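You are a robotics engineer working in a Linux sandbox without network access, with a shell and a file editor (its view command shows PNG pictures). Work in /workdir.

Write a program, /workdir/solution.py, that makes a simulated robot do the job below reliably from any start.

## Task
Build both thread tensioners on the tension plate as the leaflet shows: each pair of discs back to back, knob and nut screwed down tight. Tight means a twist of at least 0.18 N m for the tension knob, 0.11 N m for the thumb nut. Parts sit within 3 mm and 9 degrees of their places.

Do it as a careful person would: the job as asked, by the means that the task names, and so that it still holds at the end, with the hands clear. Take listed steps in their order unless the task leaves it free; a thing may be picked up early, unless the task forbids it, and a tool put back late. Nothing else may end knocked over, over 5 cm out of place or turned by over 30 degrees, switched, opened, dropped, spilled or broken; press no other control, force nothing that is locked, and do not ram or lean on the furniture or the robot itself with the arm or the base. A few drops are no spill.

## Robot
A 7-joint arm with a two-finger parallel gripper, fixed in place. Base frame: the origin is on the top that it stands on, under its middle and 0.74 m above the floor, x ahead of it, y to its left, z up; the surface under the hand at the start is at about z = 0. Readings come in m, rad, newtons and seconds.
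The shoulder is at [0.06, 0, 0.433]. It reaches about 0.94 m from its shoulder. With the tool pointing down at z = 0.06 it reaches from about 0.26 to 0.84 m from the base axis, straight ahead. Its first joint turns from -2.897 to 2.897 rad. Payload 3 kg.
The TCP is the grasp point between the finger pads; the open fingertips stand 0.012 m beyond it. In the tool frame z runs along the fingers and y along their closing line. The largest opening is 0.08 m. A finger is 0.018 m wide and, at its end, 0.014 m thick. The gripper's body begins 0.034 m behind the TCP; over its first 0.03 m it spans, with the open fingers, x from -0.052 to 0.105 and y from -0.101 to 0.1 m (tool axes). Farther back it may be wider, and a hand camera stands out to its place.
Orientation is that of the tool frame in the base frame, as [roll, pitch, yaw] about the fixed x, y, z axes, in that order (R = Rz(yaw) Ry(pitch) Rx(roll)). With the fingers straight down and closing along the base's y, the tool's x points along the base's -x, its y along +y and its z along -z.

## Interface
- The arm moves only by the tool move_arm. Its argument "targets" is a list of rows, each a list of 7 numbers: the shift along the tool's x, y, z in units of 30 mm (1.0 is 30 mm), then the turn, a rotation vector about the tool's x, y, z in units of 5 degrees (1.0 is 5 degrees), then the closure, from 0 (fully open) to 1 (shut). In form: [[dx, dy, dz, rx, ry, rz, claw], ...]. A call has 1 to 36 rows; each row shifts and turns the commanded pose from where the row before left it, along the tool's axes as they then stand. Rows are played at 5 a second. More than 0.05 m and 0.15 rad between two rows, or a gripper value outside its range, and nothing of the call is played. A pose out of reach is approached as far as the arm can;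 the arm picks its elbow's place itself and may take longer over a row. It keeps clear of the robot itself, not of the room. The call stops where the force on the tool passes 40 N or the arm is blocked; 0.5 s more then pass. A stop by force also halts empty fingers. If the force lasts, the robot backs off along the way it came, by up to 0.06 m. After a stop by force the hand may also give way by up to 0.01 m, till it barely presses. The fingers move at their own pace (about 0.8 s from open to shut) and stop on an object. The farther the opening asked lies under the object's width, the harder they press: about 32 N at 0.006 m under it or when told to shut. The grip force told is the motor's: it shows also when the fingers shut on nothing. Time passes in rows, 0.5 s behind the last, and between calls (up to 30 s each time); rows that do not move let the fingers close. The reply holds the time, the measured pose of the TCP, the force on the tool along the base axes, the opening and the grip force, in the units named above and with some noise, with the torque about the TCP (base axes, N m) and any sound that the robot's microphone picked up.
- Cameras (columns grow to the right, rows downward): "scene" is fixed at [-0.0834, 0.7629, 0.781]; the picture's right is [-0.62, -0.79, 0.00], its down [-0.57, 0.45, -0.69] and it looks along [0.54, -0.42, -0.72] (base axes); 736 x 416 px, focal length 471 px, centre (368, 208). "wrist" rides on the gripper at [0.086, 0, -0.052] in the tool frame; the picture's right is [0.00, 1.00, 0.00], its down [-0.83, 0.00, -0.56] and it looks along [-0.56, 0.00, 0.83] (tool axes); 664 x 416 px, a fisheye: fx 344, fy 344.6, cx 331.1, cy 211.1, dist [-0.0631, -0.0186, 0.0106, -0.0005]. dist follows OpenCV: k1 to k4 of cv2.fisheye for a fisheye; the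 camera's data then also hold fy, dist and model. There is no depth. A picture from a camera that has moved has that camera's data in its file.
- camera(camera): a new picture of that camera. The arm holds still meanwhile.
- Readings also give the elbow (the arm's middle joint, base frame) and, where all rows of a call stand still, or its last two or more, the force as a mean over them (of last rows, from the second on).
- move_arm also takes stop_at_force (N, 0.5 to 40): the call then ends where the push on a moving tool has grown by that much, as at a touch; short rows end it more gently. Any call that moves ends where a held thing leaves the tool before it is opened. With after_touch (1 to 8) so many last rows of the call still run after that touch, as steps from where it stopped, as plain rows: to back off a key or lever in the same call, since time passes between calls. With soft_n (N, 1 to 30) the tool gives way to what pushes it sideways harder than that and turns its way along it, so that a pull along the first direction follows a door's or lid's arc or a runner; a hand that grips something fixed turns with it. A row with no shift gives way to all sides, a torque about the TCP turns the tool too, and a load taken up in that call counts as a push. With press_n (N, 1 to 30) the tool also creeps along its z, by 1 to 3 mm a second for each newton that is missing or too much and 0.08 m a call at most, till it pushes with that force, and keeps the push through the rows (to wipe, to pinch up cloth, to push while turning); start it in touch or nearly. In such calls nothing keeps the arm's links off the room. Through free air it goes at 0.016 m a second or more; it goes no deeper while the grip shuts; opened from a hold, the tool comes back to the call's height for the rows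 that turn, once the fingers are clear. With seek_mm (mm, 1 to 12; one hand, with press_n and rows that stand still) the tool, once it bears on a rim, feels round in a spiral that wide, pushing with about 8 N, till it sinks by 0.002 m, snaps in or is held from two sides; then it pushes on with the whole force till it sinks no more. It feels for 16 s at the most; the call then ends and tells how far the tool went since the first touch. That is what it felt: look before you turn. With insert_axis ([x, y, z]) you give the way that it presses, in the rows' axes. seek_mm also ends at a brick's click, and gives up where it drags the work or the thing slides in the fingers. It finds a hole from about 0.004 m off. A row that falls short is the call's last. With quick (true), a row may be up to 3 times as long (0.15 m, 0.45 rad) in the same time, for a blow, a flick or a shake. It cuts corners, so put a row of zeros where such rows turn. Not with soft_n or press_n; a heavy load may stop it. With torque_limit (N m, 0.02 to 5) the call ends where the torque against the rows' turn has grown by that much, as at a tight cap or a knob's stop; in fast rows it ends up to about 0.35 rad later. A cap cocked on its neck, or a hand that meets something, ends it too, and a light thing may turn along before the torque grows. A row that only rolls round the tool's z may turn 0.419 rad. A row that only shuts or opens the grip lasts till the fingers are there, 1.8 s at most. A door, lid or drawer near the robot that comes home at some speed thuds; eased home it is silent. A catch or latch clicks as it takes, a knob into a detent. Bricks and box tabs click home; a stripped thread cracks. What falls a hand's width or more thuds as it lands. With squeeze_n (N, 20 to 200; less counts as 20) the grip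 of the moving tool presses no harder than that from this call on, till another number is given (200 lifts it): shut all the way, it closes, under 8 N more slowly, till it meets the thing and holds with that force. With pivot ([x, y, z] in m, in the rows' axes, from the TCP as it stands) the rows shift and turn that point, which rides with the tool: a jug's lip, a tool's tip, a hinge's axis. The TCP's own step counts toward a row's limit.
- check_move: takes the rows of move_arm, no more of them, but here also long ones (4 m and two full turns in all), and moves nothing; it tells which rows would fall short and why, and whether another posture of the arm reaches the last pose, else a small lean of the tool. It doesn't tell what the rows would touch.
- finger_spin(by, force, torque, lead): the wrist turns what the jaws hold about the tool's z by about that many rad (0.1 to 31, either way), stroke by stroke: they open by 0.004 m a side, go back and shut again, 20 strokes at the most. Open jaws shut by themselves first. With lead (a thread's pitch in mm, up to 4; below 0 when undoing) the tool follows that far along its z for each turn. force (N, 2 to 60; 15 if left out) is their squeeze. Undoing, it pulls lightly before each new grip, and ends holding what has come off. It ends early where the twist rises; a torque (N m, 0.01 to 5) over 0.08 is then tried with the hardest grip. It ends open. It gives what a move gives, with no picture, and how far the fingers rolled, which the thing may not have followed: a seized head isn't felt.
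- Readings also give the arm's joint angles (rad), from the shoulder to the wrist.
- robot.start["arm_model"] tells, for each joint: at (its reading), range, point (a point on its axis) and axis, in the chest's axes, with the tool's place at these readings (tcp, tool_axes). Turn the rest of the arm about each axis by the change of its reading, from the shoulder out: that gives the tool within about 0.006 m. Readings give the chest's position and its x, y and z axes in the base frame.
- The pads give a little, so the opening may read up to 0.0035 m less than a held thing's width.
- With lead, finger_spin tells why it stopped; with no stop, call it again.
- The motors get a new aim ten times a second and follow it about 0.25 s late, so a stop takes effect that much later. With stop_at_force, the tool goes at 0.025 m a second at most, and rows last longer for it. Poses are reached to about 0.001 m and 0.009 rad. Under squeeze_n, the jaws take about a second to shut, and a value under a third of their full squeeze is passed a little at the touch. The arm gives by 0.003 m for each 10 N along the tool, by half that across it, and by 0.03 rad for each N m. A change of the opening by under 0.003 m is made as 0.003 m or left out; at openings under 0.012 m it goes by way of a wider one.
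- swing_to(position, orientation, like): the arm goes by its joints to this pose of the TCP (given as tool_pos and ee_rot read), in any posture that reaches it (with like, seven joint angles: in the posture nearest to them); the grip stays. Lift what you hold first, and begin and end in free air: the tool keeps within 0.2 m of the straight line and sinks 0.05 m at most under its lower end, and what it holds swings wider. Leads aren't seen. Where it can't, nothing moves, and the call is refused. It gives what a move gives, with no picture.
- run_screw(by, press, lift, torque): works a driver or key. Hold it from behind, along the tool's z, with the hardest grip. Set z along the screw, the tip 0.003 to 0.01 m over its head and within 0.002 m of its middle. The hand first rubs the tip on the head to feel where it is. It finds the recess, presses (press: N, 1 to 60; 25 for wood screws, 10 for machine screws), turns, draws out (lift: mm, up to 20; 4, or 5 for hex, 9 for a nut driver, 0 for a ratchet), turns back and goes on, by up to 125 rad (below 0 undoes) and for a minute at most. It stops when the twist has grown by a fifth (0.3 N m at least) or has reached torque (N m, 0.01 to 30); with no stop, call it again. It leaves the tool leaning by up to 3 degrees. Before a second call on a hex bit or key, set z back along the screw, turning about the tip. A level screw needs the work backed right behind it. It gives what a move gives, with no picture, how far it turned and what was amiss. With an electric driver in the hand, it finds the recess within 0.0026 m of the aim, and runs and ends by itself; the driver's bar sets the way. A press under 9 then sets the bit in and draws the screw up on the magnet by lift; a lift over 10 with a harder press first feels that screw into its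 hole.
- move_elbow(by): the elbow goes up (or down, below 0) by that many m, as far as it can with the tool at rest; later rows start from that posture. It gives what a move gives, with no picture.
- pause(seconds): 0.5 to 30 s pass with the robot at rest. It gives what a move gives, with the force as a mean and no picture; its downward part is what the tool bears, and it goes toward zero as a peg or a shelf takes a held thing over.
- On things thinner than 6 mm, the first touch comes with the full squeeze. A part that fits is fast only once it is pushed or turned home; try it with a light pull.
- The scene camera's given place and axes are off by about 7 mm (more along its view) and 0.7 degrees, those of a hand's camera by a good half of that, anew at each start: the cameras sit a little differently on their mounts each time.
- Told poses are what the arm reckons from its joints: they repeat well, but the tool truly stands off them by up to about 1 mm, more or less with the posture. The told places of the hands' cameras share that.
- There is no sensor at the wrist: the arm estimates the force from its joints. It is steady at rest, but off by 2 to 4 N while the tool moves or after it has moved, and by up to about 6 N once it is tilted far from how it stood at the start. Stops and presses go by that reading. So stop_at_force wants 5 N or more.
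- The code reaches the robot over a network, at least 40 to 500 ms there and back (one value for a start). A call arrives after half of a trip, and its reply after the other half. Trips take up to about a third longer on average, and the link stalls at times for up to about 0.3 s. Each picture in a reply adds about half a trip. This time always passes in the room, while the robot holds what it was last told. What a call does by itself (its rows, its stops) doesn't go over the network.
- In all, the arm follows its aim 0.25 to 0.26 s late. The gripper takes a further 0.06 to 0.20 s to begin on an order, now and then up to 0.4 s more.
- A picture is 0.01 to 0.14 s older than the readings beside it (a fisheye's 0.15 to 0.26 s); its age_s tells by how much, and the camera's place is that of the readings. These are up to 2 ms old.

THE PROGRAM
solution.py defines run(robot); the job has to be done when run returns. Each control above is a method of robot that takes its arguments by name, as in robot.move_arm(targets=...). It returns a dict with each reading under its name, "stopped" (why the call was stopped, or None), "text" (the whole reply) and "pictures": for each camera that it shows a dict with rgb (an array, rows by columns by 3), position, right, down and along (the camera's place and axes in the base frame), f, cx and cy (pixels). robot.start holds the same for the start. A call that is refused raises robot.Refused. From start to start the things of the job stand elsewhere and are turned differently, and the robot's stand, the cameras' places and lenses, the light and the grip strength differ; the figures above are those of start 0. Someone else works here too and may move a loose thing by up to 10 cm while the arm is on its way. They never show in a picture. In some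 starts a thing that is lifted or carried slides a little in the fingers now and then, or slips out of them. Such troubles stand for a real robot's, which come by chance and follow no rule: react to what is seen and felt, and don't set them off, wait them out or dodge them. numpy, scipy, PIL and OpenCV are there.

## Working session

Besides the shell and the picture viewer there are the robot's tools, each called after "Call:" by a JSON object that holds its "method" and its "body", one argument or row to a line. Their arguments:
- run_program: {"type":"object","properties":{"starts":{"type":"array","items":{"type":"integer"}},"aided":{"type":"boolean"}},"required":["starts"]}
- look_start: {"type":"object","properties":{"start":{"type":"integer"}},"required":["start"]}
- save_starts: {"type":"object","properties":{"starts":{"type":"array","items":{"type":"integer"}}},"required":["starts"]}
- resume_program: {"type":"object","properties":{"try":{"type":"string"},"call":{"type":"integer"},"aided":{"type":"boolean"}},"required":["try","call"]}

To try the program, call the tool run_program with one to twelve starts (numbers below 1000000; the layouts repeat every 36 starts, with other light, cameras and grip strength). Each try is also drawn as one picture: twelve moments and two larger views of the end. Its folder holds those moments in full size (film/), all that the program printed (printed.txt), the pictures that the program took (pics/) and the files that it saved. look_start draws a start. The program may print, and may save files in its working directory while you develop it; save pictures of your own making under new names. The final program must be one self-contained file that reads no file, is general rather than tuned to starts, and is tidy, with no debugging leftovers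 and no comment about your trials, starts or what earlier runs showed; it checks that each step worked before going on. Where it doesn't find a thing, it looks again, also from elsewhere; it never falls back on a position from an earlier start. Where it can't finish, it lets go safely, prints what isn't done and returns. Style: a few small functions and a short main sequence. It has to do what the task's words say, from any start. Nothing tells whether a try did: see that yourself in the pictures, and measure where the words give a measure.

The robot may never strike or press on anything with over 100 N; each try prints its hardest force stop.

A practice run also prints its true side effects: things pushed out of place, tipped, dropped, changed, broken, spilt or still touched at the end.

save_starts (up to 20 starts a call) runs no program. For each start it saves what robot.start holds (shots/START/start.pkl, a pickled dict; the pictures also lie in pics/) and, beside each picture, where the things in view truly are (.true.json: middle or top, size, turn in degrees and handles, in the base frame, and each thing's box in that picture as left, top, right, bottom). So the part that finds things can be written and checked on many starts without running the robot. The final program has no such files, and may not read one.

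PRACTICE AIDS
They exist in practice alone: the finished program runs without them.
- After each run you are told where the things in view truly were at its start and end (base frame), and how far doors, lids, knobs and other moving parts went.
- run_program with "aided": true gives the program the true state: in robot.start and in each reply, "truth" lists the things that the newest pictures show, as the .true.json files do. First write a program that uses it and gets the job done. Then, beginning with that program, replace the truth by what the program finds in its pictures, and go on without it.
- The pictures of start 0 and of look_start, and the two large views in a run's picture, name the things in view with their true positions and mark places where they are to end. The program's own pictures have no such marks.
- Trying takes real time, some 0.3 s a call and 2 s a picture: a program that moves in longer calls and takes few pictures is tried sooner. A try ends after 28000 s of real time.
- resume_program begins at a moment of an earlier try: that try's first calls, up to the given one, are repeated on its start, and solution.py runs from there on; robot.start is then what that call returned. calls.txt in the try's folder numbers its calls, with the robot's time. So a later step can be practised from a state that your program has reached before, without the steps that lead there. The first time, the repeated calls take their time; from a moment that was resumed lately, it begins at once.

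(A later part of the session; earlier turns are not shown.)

View /workdir/v/mm1.png

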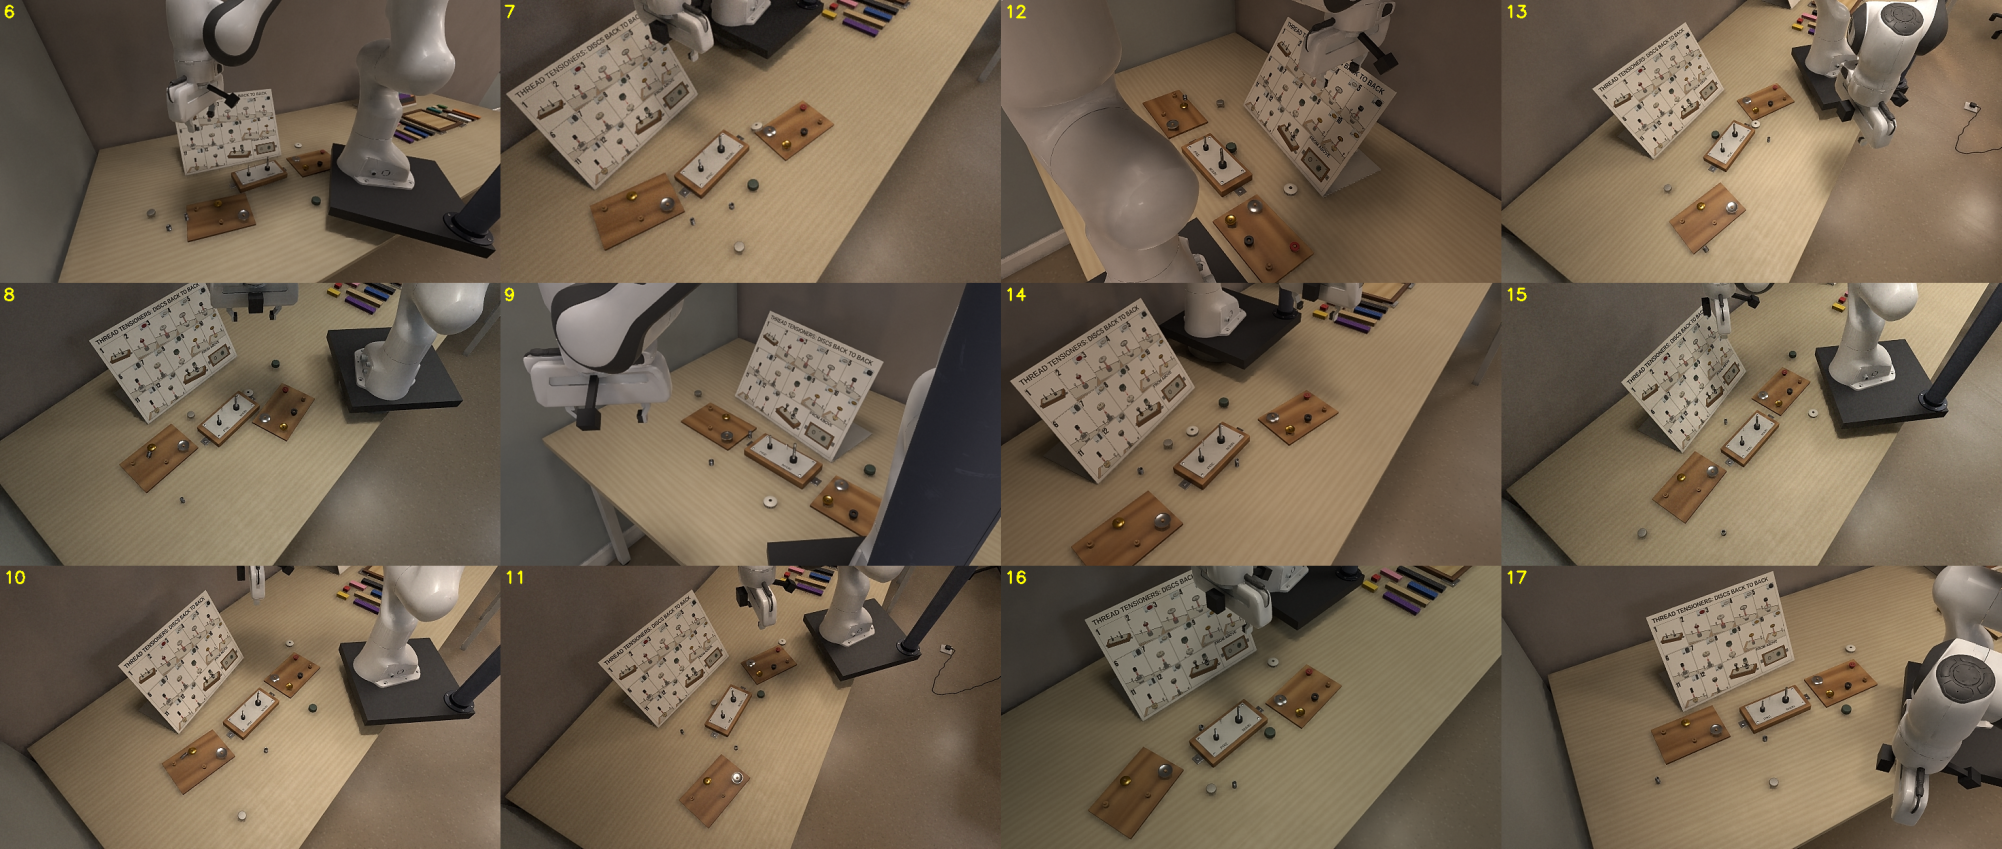

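View /workdir/v/mm2.png

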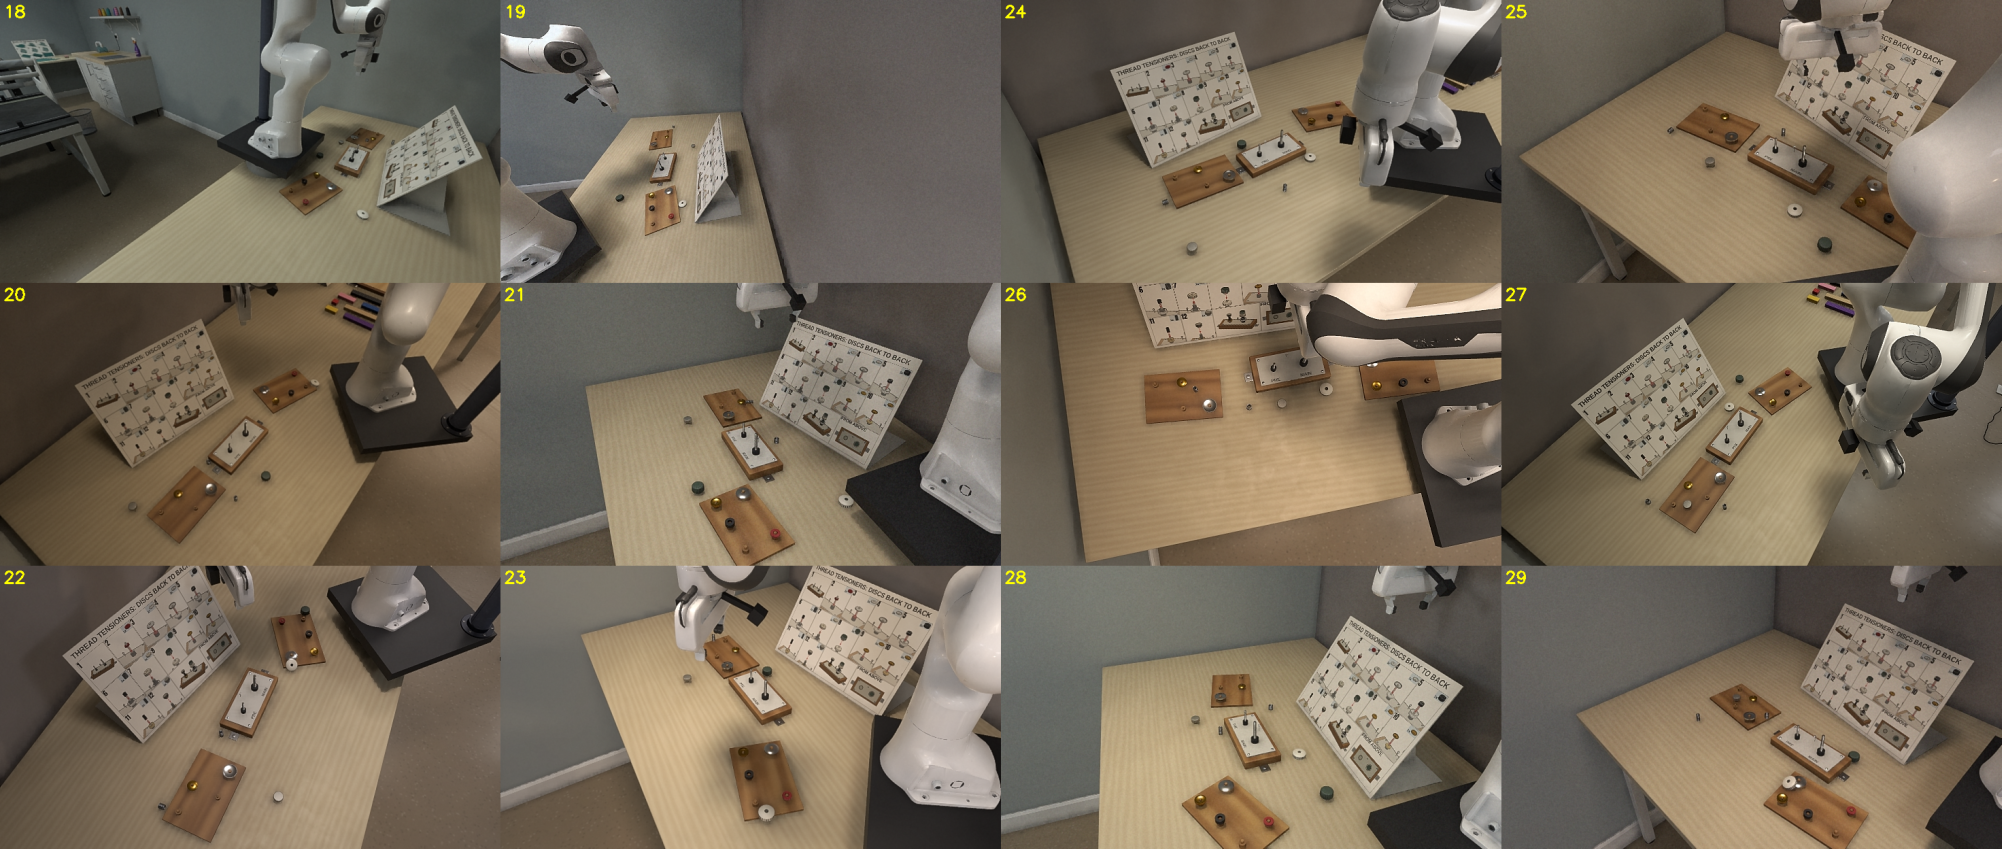

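```bash
cd /workdir && cat > dev/base.py <<'E'
import numpy as np, cv2, pickle
from scipy.spatial.transform import Rotation as Rot

def pose_of(r):
    return np.array(r['tool_pos'],float), Rot.from_euler('xyz',r['ee_rot']).as_matrix()
def down(yaw,pitch=0.0):
    """camera looks along heading yaw; pitch>0 swings the fingers toward the heading"""
    return Rot.from_euler('z',yaw).as_matrix()@Rot.from_euler('y',-pitch).as_matrix()@np.diag([-1.,1,-1])
CAM=np.array([0.086,0,-0.052])
class A:
    def __init__(s,robot):
        s.r=robot; s.last=robot.start; s.p,s.R=pose_of(s.last); s.claw=0 if s.last['width']>0.078 else 1; s.shots=[]
    def rows(s,p,R,claw=None,step=0.04,turn=0.12,n=None):
        claw=s.claw if claw is None else claw
        rv=Rot.from_matrix(s.R.T@R).as_rotvec()
        n=n or max(1,int(np.ceil(max(np.linalg.norm(p-s.p)/step,np.linalg.norm(rv)/turn))))
        out=[];Rc=s.R;d=(p-s.p)/n;dR=Rot.from_rotvec(rv/n).as_matrix()
        for i in range(n):
            out.append([*map(float,Rc.T@d/0.03),*map(float,np.degrees(rv/n)/5),float(claw)]);Rc=Rc@dR
        s.p,s.R,s.claw=np.array(p,float),R,claw
        return out
    def play(s,rows,**k):
        for i in range(0,len(rows),36):
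            s.last=s.r.move_arm(targets=rows[i:i+36],**k)
            if s.last['stopped']:
                print('STOP',s.last['stopped']); s.p,s.R=pose_of(s.last); break
        return s.last
    def go(s,p,R=None,claw=None,step=0.04,n=None,**k):
        R=s.R if R is None else R
        return s.play(s.rows(np.array(p,float),R,claw,step,n=n),**k)
    def swing(s,p,R,**k):
        s.last=s.r.swing_to(position=list(map(float,p)),orientation=list(map(float,Rot.from_matrix(R).as_euler('xyz'))),**k)
        s.p,s.R=np.array(p,float),R
    def shot(s,name):
        r=s.r.camera(camera='wrist'); s.shots.append((name,r)); return r
    def save(s):
        pickle.dump(s.shots,open('shots.pkl','wb'))
E
cat dev/base.py > solution.py; cat >> solution.py <<'E'
def run(robot):
    a=A(robot)
    for t in robot.start['truth']: print(t)
    L=np.array([0.649,-0.075,0.133]); yaw=np.radians(-129)
    ex=np.array([np.cos(yaw),np.sin(yaw),0]); ey=np.array([-ex[1],ex[0],0])
    head=np.arctan2(ey[1],ey[0])
    R=down(head,np.radians(20))
    al=R@np.array([-0.56,0,0.83])
    r=a.go([0.42,0.15,0.38],R); print(r['text']); print(r.keys(), r['pictures'].keys())
    c=L-0.03*ey
    for dx,dz,dist in ((0,0,.3),(-.12,.05,.2),(0,.05,.2),(.12,.05,.2),(.12,-.05,.2),(0,-.05,.2),(-.12,-.05,.2)):
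        tgt=c+dx*ex+dz*np.array([0,0,1])+0.5*dz*ey
        r=a.go(tgt-dist*al-R@CAM,R)
        print(a.p,r['tool_pos'],r['time_s'])
        r=a.shot('leaf')
    print(r['text'])
    a.save()
E
```

```text
(no output)
```

Call:
{"method": "run_program", "body": {
  "starts": [2],
  "aided": true
}}

```text
start 2: the program ran to its end; ended at 14 s after 15 calls; force stops 0; side effects: none; picture: runs/004_start2/film.png
truly, at the start (base frame, m): felt washer middle [0.372, -0.058, 0.021], turned -138.0 degrees; large tension disc middle [0.475, 0.034, 0.017], turned -138.0 degrees; large tension disc middle [0.693, 0.302, 0.021], turned -145.0 degrees; pressure collar middle [0.377, 0.04, 0.023], turned -138.0 degrees; large coil spring middle [0.697, 0.515, 0.008], turned -108.0 degrees; scale ring middle [0.446, -0.055, 0.006], turned -98.0 degrees; small tension disc middle [0.789, 0.285, 0.017], turned -145.0 degrees; small tension disc middle [0.428, 0.086, 0.021], turned -138.0 degrees; small coil spring middle [0.544, 0.402, 0.012], turned 140.0 degrees; tension knob middle [0.315, 0.129, 0.011], turned -39.0 degrees; thumb nut middle [0.433, 0.362, 0.009], turned 58.0 degrees; leaflet middle [0.649, -0.075, 0.133], turned -129.0 degrees; peg board middle [0.4, 0.014, 0.012], turned -138.0 degrees
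truly, at the end (base frame, m): felt washer middle [0.372, -0.058, 0.021], turned -138.0 degrees; large tension disc middle [0.475, 0.034, 0.017], turned -138.0 degrees; large tension disc middle [0.693, 0.302, 0.021], turned -145.0 degrees; pressure collar middle [0.377, 0.04, 0.023], turned -138.0 degrees; large coil spring middle [0.697, 0.515, 0.008], turned -108.0 degrees; scale ring middle [0.446, -0.055, 0.006], turned -98.0 degrees; small tension disc middle [0.789, 0.285, 0.017], turned -145.0 degrees; small tension disc middle [0.428, 0.086, 0.021], turned -138.0 degrees; small coil spring middle [0.544, 0.402, 0.012], turned 140.0 degrees; tension knob middle [0.315, 0.129, 0.011], turned -39.0 degrees; thumb nut middle [0.433, 0.362, 0.009], turned 58.0 degrees; leaflet middle [0.649, -0.075, 0.133], turned -129.0 degrees; peg board middle [0.4, 0.014, 0.012], turned -138.0 degrees; peg board middle [0.769, 0.314, 0.012], turned -145.0 degrees
02, 0.01], 'yaw': -138.0, 'tilt': 0, 'foot_top_z': [0.018, 0.028]}
{'name': 'large coil spring', 'centre': [0.697, 0.515, 0.008], 'size': [0.014, 0.014, 0.015], 'yaw': -108.0, 'tilt': 0, 'foot_top_z': [0.0, 0.015]}
{'name': 'scale ring', 'centre': [0.446, -0.055, 0.006], 'size': [0.034, 0.032, 0.012], 'yaw': -98.0, 'tilt': 0, 'foot_top_z': [0.0, 0.012]}
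{'name': 'small tension disc', 'centre': [0.789, 0.285, 0.017], 'size': [0.026, 0.026, 0.006], 'yaw': -145.0, 'tilt': 180, 'foot_top_z': [0.014, 0.02]}
{'name': 'small tension disc', 'centre': [0.428, 0.086, 0.021], 'size': [0.026, 0.026, 0.006], 'yaw': -138.0, 'tilt': 0, 'foot_top_z': [0.018, 0.024]}
{'name': 'small coil spring', 'centre': [0.544, 0.402, 0.012], 'size': [0.011, 0.011, 0.024], 'yaw': 140.0, 'tilt': 0, 'foot_top_z': [0.0, 0.024]}
{'name': 'tension knob', 'centre': [0.315, 0.129, 0.011], 'size': [0.031, 0.031, 0.022], 'yaw': -39.0, 'tilt': 0, 'foot_top_z': [0.0, 0.022]}
{'name': 'thumb nut', 'centre': [0.433, 0.362, 0.009], 'size': [0.025, 0.025, 0.018], 'yaw': 58.0, 'tilt': 0, 'foot_top_z': [0.0, 0.018]}
{'name': 'leaflet', 'centre': [0.649, -0.075, 0.133], 'size': [0.42, 0.193, 0.265], 'yaw': -129.0, 'tilt': 0, 'foot_top_z': [0.0, 0.265]}
{'name': 'peg board', 'centre': [0.4, 0.014, 0.012], 'size': [0.2, 0.13, 0.024], 'yaw': -138.0, 'tilt': 0, 'foot_top_z': [0.0, 0.024]}
time_s: 2.1
tool_pos: [0.4192, 0.15, 0.3804]
ee_rot: [3.14, 0.349, 2.456]
force: [2.1, -1.8, -1.0]
moment: [0.22, 0.12, -0.08]
width: 0.0801
grasp_force: 0.1
joint angles: [0.005, -0.55, 0.508, 2.756, -0.091, 0.731, 1.216]
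elbow: [-0.0438, 0.04, 0.7399]
joints allow a turn about the tool's z of: [1.222, -5.585]
chest position: [0.0, 0.0001, 0.4331]
chest axes: [[1.0, 0.0, 0.0], [0.0, 1.0, 0.0], [0.0, 0.0, 1.0]]
dict_keys(['stopped', 'text', 'time_s', 'tool_pos', 'ee_rot', 'force', 'moment', 'width', 'grasp_force', 'joint angles', 'elbow', "joints allow a turn about the tool's z of", 'chest position', 'chest axes', 'truth', 'pictures']) dict_keys([])
[0.51344028 0.03477409 0.29007379] [0.5134, 0.0352, 0.2902] 3.6
[0.67134433 0.06131707 0.28123244] [0.6714, 0.0616, 0.2806] 5.3
[ 0.59582588 -0.03194045  0.28123244] [0.596, -0.0305, 0.2808] 7.4
[ 0.52030744 -0.12519796  0.28123244] [0.5207, -0.1246, 0.2809] 8.7
[ 0.48145014 -0.09373194  0.18123244] [0.4815, -0.0926, 0.1816] 10.1
[ 5.56968584e-01 -4.74429036e-04  1.81232435e-01] [0.5569, 0.0002, 0.1815] 12.1
[0.63248703 0.09278309 0.18123244] [0.6318, 0.0936, 0.1807] 13.4
taken
```

```bash
cd /workdir && ls -R runs/004_start2 | head -40; cat runs/004_start2/calls.txt | cut -c1-200| head -5; python3 -c "
import pickle,cv2,numpy as np
S=pickle.load(open('runs/004_start2/shots.pkl','rb'))
print(S[0][1].keys())
ims=[s[1]['pictures']['wrist']['rgb'][:,:,::-1] for s in S]
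c=[cv2.resize(i[20:400,150:520],None,fx=1.75,fy=1.75,interpolation=cv2.INTER_CUBIC) for i in ims]
cv2.imwrite('v/a.png',np.vstack([np.hstack(c[1:4]),np.hstack(c[6:3:-1])]))
"
```

```text
runs/004_start2:
calls.txt
film
film.png
pics
printed.txt
shots.pkl
solution.py

runs/004_start2/film:
00_0s.png
01_0s.png
02_5s.png
03_5s.png
04_5s.png
05_5s.png
06_12s.png
07_12s.png
08_12s.png
09_12s.png
10_14s.png
11_14s.png

runs/004_start2/pics:
000_scene.json
000_scene.png
000_wrist.json
000_wrist.png
003_wrist.json
003_wrist.png
006_wrist.json
006_wrist.png
008_wrist.json
008_wrist.png
010_wrist.json
010_wrist.png
012_wrist.json
012_wrist.png
015_wrist.json
015_wrist.png
1 2.1 s move_arm
2 3.6 s move_arm
3 3.7 s camera
4 5.3 s move_arm
5 5.4 s camera
dict_keys(['stopped', 'text', 'taken', 'truth', 'pictures'])
```

View /workdir/v/a.png

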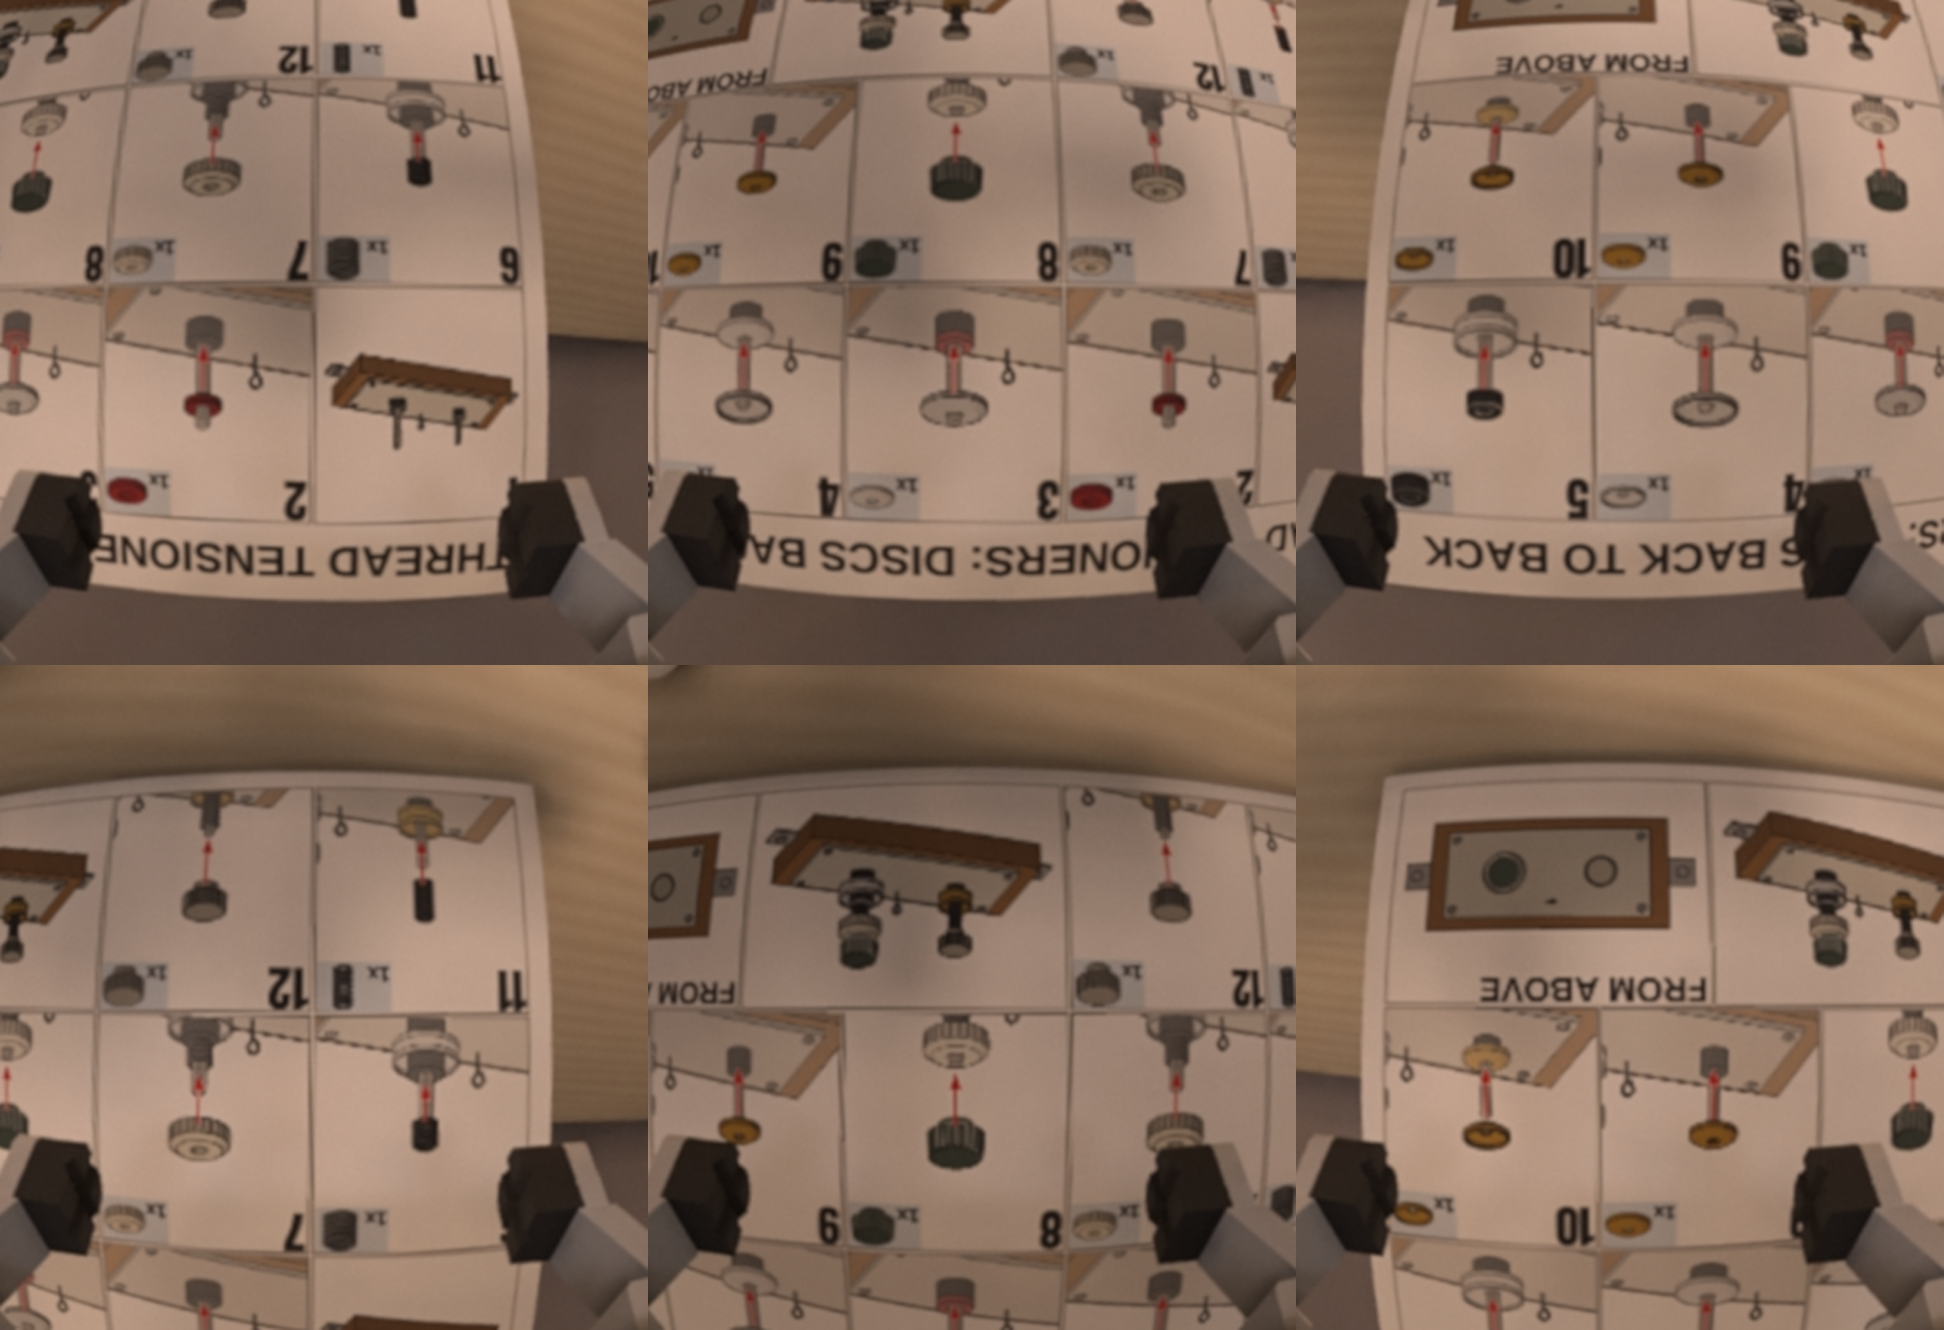

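```bash
cd /workdir && cat dev/base.py > solution.py; cat >> solution.py <<'E'
def run(robot):
    a=A(robot)
    T=robot.start['truth']
    def sh(n):
        r=a.shot(n); r['pose']=pose_of(a.last); r['cmd']=(a.p.copy(),a.R.copy()); r['q']=a.last['joint angles']
    a.go([0.5,0.15,0.3],down(0.3)); sh('over')
    a.go([0.56,0.18,0.15],down(0.3)); sh('plate')
    for t in T:
        if t['name'] in('leaflet','peg board'): continue
        c=np.array(t['centre']); h=np.arctan2(c[1],c[0]-.06)
        if c[1]<0.06: h=np.radians(-39)
        a.go([*a.p[:2],0.15]); a.go([*c[:2],0.15],down(h))
        r=a.go([*(c[:2]+0.012*np.array([np.cos(h),np.sin(h)])),c[2]+0.022]); print(t['name'],a.p,r['tool_pos'])
        a.go(a.p,n=2)
        sh(t['name'])
    a.go([*a.p[:2],0.15])
    a.save()
E
```

```text
(no output)
```

Call:
{"method": "run_program", "body": {
  "starts": [2],
  "aided": true
}}

```text
start 2: the program ran to its end; ended at 74 s after 60 calls; force stops 0; side effects: none; picture: runs/005_start2/film.png
truly, at the start (base frame, m): felt washer middle [0.372, -0.058, 0.021], turned -138.0 degrees; large tension disc middle [0.475, 0.034, 0.017], turned -138.0 degrees; large tension disc middle [0.693, 0.302, 0.021], turned -145.0 degrees; pressure collar middle [0.377, 0.04, 0.023], turned -138.0 degrees; large coil spring middle [0.697, 0.515, 0.008], turned -108.0 degrees; scale ring middle [0.446, -0.055, 0.006], turned -98.0 degrees; small tension disc middle [0.789, 0.285, 0.017], turned -145.0 degrees; small tension disc middle [0.428, 0.086, 0.021], turned -138.0 degrees; small coil spring middle [0.544, 0.402, 0.012], turned 140.0 degrees; tension knob middle [0.315, 0.129, 0.011], turned -39.0 degrees; thumb nut middle [0.433, 0.362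, 0.009], turned 58.0 degrees; leaflet middle [0.649, -0.075, 0.133], turned -129.0 degrees; peg board middle [0.4, 0.014, 0.012], turned -138.0 degrees
truly, at the end (base frame, m): felt washer middle [0.372, -0.058, 0.021], turned -138.0 degrees; large tension disc middle [0.475, 0.034, 0.017], turned -138.0 degrees; large tension disc middle [0.693, 0.302, 0.021], turned -145.0 degrees; pressure collar middle [0.377, 0.04, 0.023], turned -138.0 degrees; large coil spring middle [0.697, 0.515, 0.008], turned -108.0 degrees; scale ring middle [0.446, -0.055, 0.006], turned -98.0 degrees; small tension disc middle [0.789, 0.285, 0.017], turned -145.0 degrees; small tension disc middle [0.428, 0.086, 0.021], turned -138.0 degrees; small coil spring middle [0.544, 0.402, 0.012], turned 140.0 degrees; tension knob middle [0.315, 0.129, 0.011], turned -39.0 degrees; thumb nut middle [0.433, 0.362, 0.009], turned 58.0 degrees
felt washer [ 0.38132575 -0.06555184  0.043     ] [0.3807, -0.066, 0.043]
large tension disc [0.48432575 0.02644816 0.039     ] [0.4837, 0.0267, 0.0392]
large tension disc [0.70383053 0.30716717 0.043     ] [0.7029, 0.3074, 0.043]
pressure collar [0.38632575 0.03244816 0.045     ] [0.3857, 0.0325, 0.0447]
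large coil spring [0.70633171 0.52254448 0.03      ] [0.6863, 0.5015, 0.1404]
scale ring [ 0.45532575 -0.06255184  0.028     ] [0.4151, -0.0742, 0.1385]
small tension disc [0.80017627 0.28936932 0.039     ] [0.7716, 0.265, 0.1494]
small tension disc [0.43968516 0.08873077 0.043     ] [0.4051, 0.0775, 0.1536]
small coil spring [0.55323115 0.40966719 0.034     ] [0.5299, 0.3945, 0.1445]
tension knob [0.32570781 0.13441689 0.033     ] [0.2968, 0.1382, 0.2556]
thumb nut [0.44161131 0.37035735 0.031     ] [0.4175, 0.372, 0.2538]
```

```bash
cd /workdir && python3 -c "
import pickle,cv2,numpy as np
S=pickle.load(open('runs/005_start2/shots.pkl','rb'))
ims=[s[1]['pictures']['wrist']['rgb'][::-1,::-1,::-1] for s in S]
cv2.imwrite('v/a.png',np.vstack([np.hstack(ims[0:2]),np.hstack(ims[2:4]),np.hstack(ims[4:6])]))
for n,r in S[:6]:
  p=r['pictures']['wrist']; P,R=r['pose']
  print(n,R.T@(p['position']-P),R.T@p['along'],R.T@p['right'],p['age_s'],r['taken'])
"
```

```text
over [ 0.08633632 -0.00065197 -0.0518011 ] [-0.56171889  0.00093832  0.82730254] [ 1.17819977e-03  9.99996848e-01 -4.07352620e-04] 0.232 
plate [ 0.08650983 -0.00075165 -0.05195483] [-5.62974226e-01  7.57277501e-04  8.26455315e-01] [ 1.32278823e-04  9.99975870e-01 -8.06842969e-04] 0.234 
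felt washer [ 0.08568566 -0.00047503 -0.05172854] [-0.56147957  0.0014578   0.82747817] [ 0.00110545  1.00000651 -0.00110514] 0.235 
large tension disc [ 0.08593401 -0.00070067 -0.05192942] [-5.61290997e-01  3.58401136e-05  8.27580181e-01] [1.02833270e-03 1.00007012e+00 5.94820019e-04] 0.236 
large tension disc [ 0.08668572 -0.00064091 -0.05192712] [-0.56219907  0.00128822  0.82697817] [ 6.45694185e-04  1.00006013e+00 -1.00602279e-03] 0.231 
pressure collar [ 0.08553507 -0.00041875 -0.05180073] [-0.56112798  0.00088992  0.82770247] [ 1.66194283e-04  1.00005256e+00 -9.07264527e-04] 0.223 
```

View /workdir/v/a.png

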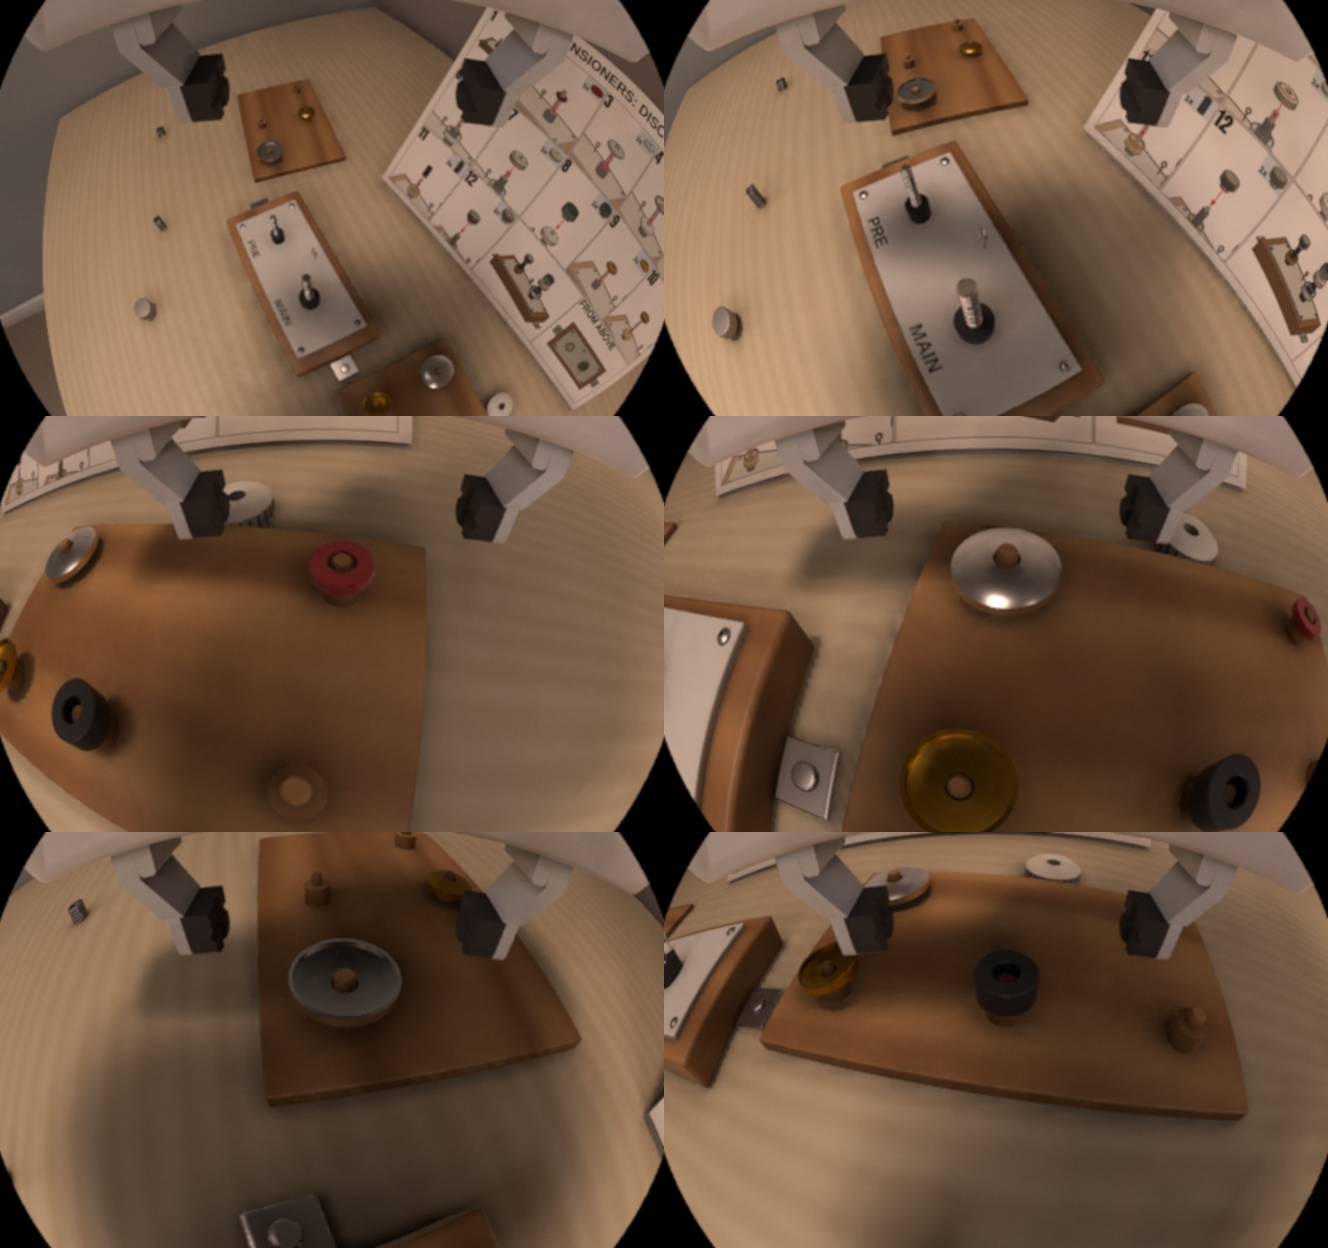

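```bash
cd /workdir && cat > dev/mount.py <<'E'
import pickle,cv2,numpy as np
def proj(p,X):
    d=np.atleast_2d(X)-p['position']; z=d@p['along']
    return np.c_[p['cx']+p['f']*(d@p['right'])/z,p['cy']+p['f']*(d@p['down'])/z]
out=[]
for s in (2,5,6,14,18,22):
    p=pickle.load(open(f'shots/{s}/start.pkl','rb'))['pictures']['scene']
    im=cv2.resize(p['rgb'][:,:,::-1],None,fx=2,fy=2,interpolation=cv2.INTER_CUBIC)
    im=(255*(im/255.)**0.6).astype(np.uint8)
    for z in (0.075,0.1):
        X=np.array([[.15,.15,z],[.15,-.15,z],[-.15,-.15,z],[-.15,.15,z]])
        cv2.polylines(im,[(proj(p,X)*2).astype(np.int32)],True,(0,255,0),1)
    c=(proj(p,[0.05,0,0.1])[0]*2).astype(int)
    im=cv2.copyMakeBorder(im,400,400,400,400,0)
    out.append(im[c[1]+400-220:c[1]+400+260,c[0]+400-300:c[0]+400+300])
cv2.imwrite('v/a.png',np.vstack([np.hstack(out[:3]),np.hstack(out[3:])]))
E
python3 dev/mount.py; ls runs/005_start2/film
```

```text
00_0s.png
01_6s.png
02_12s.png
03_19s.png
04_24s.png
05_31s.png
06_46s.png
07_52s.png
08_58s.png
09_65s.png
10_70s.png
11_74s.png
```

View /workdir/v/a.png

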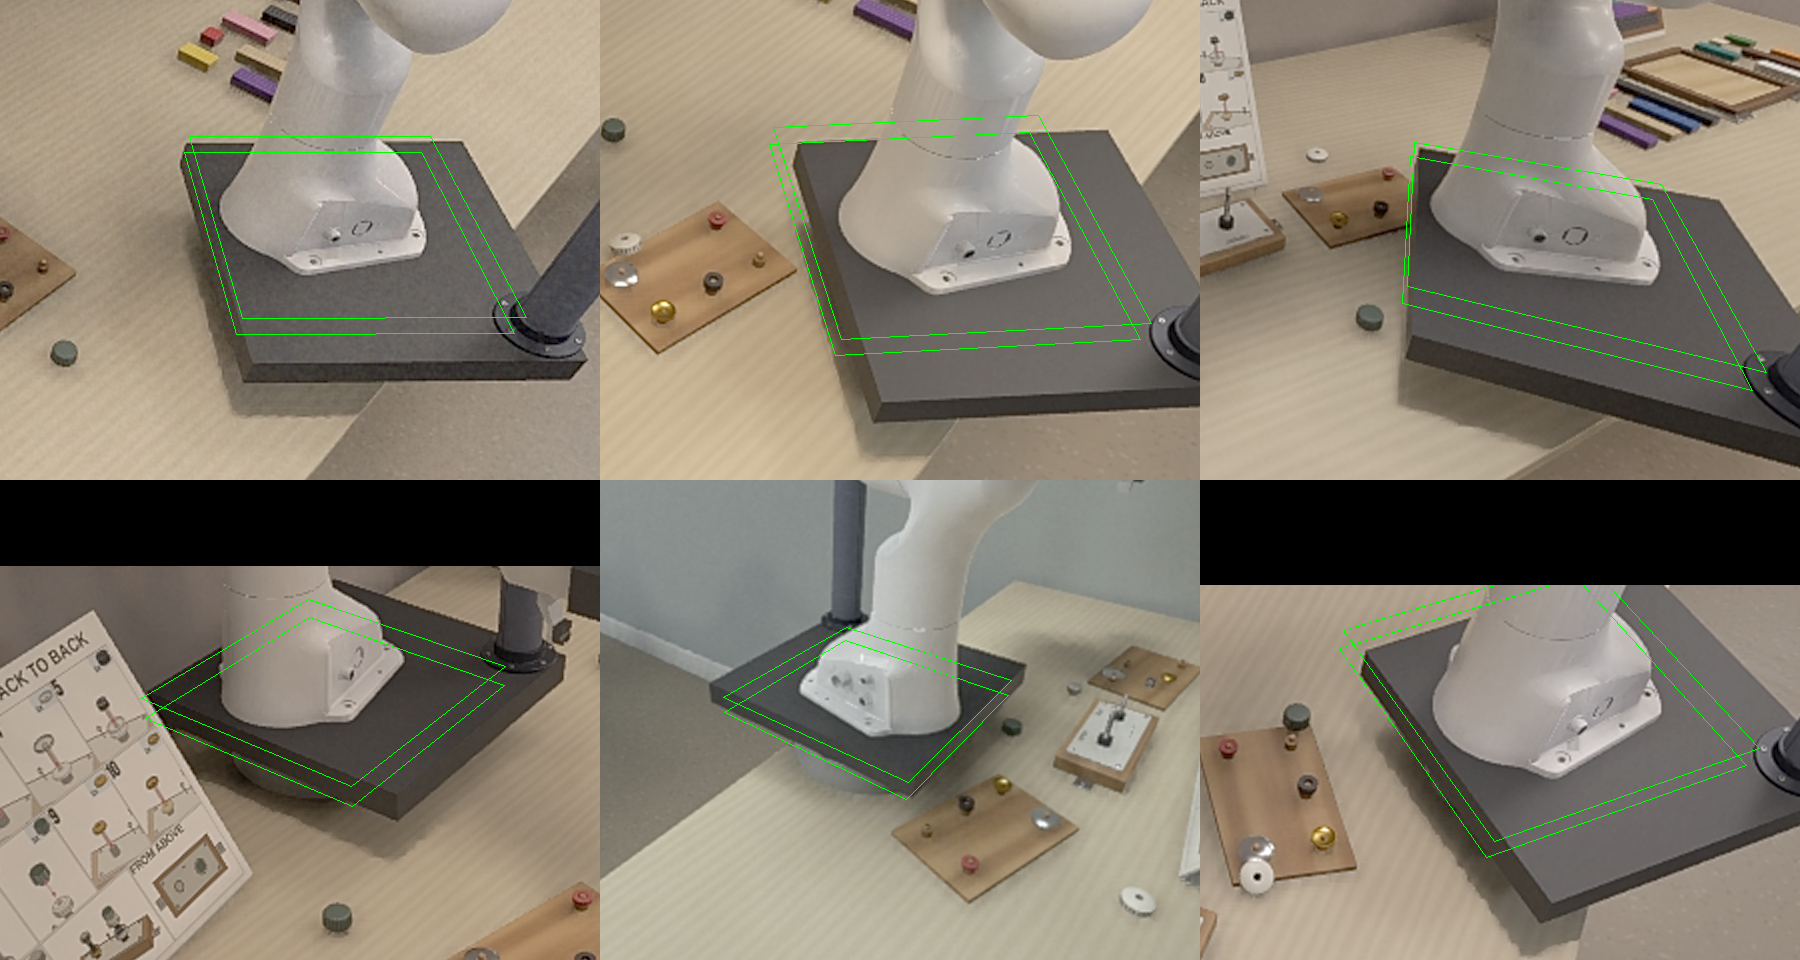

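View /workdir/runs/005_start2/film.png

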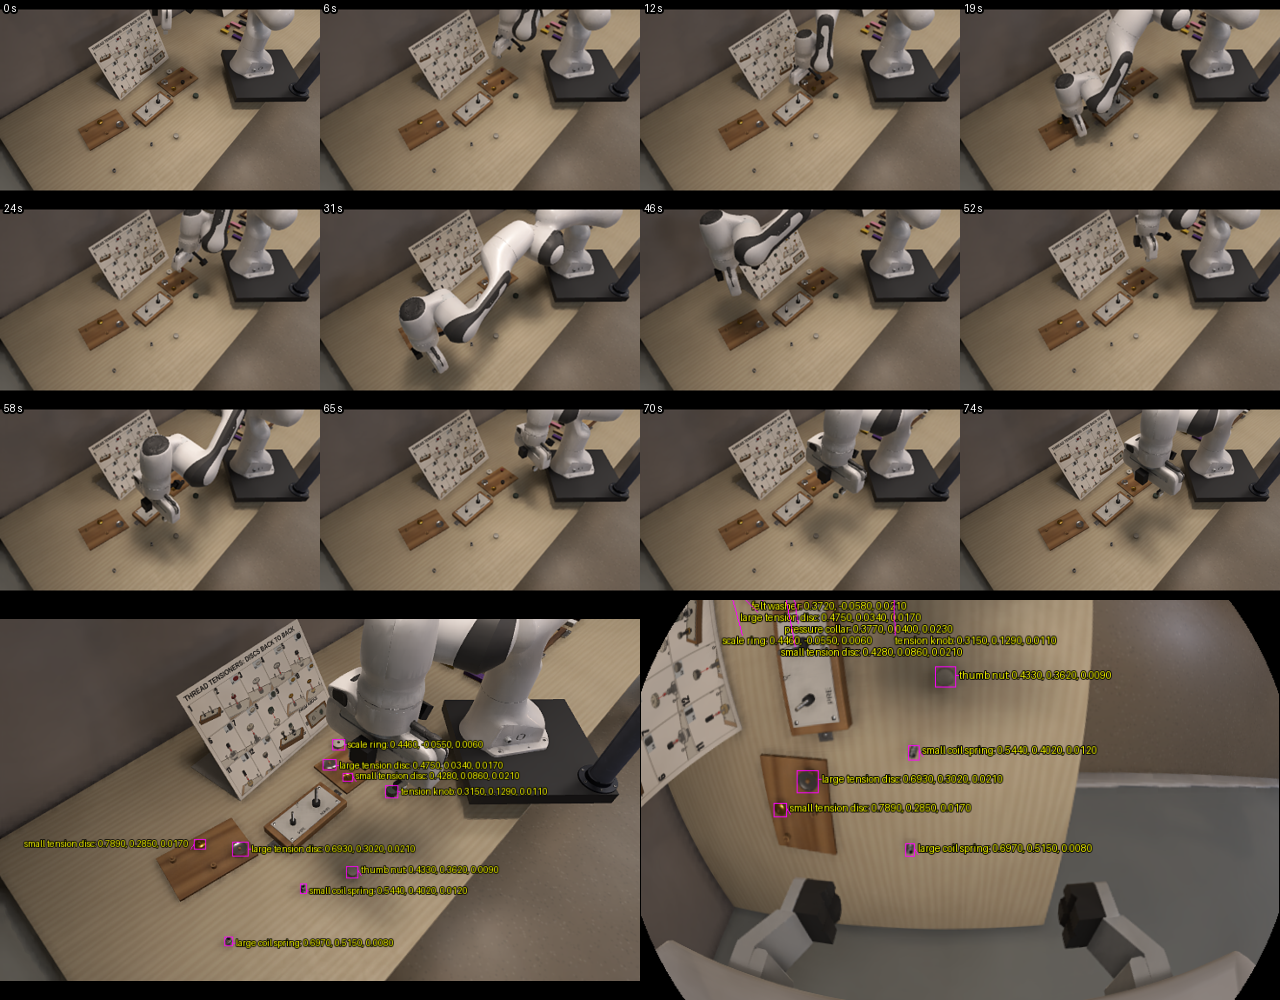

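```bash
cd /workdir && cat > dev/mount2.py <<'E'
import pickle,numpy as np,json
exec(open('dev/mount.py').read().split('out=[]')[0])
pts={2:[(185,146),(463,142),(586,360),(251,364)],5:[(800-600,144),(1108-600,131),(877-600,402)],6:[(1419-1200,149),(1718-1200,200),(1411-1200,335)],14:[(398,795-480),(565,655-480)],18:[(1025-600,664-480),(912-600,780-480),(710-600,685-480)],22:[(1367-1200,650-480),(1546-1200,903-480)]}
for s,P in pts.items():
    p=pickle.load(open(f'shots/{s}/start.pkl','rb'))['pictures']['scene']
    c=(proj(p,[0.05,0,0.1])[0]*2).astype(int)
    o=[]
    for u,v in P:
        u=(u+c[0]-300)/2; v=(v+c[1]-220)/2
        d=p['along']+p['right']*(u-p['cx'])/p['f']+p['down']*(v-p['cy'])/p['f']
        o.append((p['position']+d*(0.1-p['position'][2])/d[2])[:2].round(3))
    print(s,o)
for s in range(36):
    T={}
    for c in ('scene','wrist'):
        for t in json.load(open(f'shots/{s}/pics/000_{c}.true.json'))['things']:
            T[(t['name'],tuple(t['centre']))]=t
    L=[t for t in T.values() if t['name']=='leaflet']
    o=[]
    for t in T.values():
        c=t['centre']
        if t['name'] in ('leaflet','peg board'): continue
        d=np.hypot(max(c[0]-.143,0),max(c[1]-.21,-.135-c[1],0))
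        if d<.11: o.append(f"{t['name'][:9]} {c[:2]} d{d:.3f}")
        if L:
            y=np.radians(L[0]['yaw']); e=np.array(c[:2])-L[0]['centre'][:2]
            u,v=e@[np.cos(y),np.sin(y)],e@[-np.sin(y),np.cos(y)]
            if abs(u)<.3 and v>-.16: o.append(f"LEAF {t['name'][:9]} u{u:.3f} v{v:.3f}")
    if o: print(s,o)
E
python3 dev/mount2.py; python3 -c "import torch" ; python3 -c "import mujoco"; pip list 2>/dev/null | head -30
```

```text
2 [array([ 0.159, -0.132]), array([-0.187, -0.138]), array([-0.188,  0.207]), array([0.155, 0.211])]
5 [array([ 0.127, -0.121]), array([-0.218, -0.12 ]), array([0.136, 0.223])]
6 [array([ 0.143, -0.133]), array([-0.206, -0.135]), array([0.145, 0.214])]
14 [array([0.135, 0.198]), array([-0.214,  0.194])]
18 [array([0.146, 0.214]), array([ 0.151, -0.143]), array([-0.191, -0.138])]
22 [array([ 0.141, -0.115]), array([0.144, 0.227])]
0 ['LEAF small coi u-0.110 v-0.156']
1 ['large ten [0.183, -0.22] d0.094', 'pressure  [0.086, -0.204] d0.069', 'small ten [0.142, -0.163] d0.028']
4 ['scale rin [0.234, 0.171] d0.091', 'LEAF small ten u-0.179 v-0.143', 'tension k [0.18, 0.095] d0.037']
5 ['felt wash [0.229, -0.099] d0.086', 'pressure  [0.25, -0.003] d0.107', 'LEAF tension k u0.280 v-0.137']
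6 ['LEAF large ten u0.249 v-0.156', 'pressure  [0.18, -0.082] d0.037', 'small ten [0.232, -0.036] d0.089', 'tension k [0.177, 0.121] d0.034']
11 ['scale rin [0.252, -0.094] d0.109']
12 ['pressure  [0.078, -0.21] d0.075', 'LEAF scale rin u0.154 v-0.152', 'small ten [0.147, -0.21] d0.075', 'LEAF thumb nut u-0.245 v-0.159']
14 ['tension k [0.252, 0.216] d0.109']
15 ['scale rin [0.199, 0.096] d0.056', 'LEAF small ten u-0.287 v-0.150', 'LEAF small coi u-0.038 v-0.157', 'tension k [0.212, -0.2] d0.095']
18 ['felt wash [0.231, -0.135] d0.088', 'pressure  [0.184, -0.049] d0.041', 'small ten [0.205, 0.017] d0.062', 'tension k [0.157, 0.17] d0.014']
20 ['scale rin [0.192, -0.129] d0.049']
21 ['scale rin [0.167, 0.188] d0.024', 'LEAF small ten u-0.251 v-0.137', 'LEAF small coi u-0.233 v-0.116']
22 ['pressure  [0.244, -0.048] d0.101', 'tension k [0.21, -0.141] d0.067']
26 ['pressure  [0.097, -0.184] d0.049', 'small ten [0.166, -0.189] d0.059']
30 ['scale rin [0.177, -0.178] d0.055']
32 ['scale rin [0.212, -0.049] d0.069']
33 ['tension k [0.159, 0.236] d0.031', 'LEAF tension k u0.294 v-0.155', 'LEAF thumb nut u-0.003 v-0.157']
34 ['tension k [0.204, 0.242] d0.069']
35 ['pressure  [0.236, -0.066] d0.093']Traceback (most recent call last):
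  File "<string>", line 1, in <module>
    import torch
ModuleNotFoundError: No module named 'torch'
```

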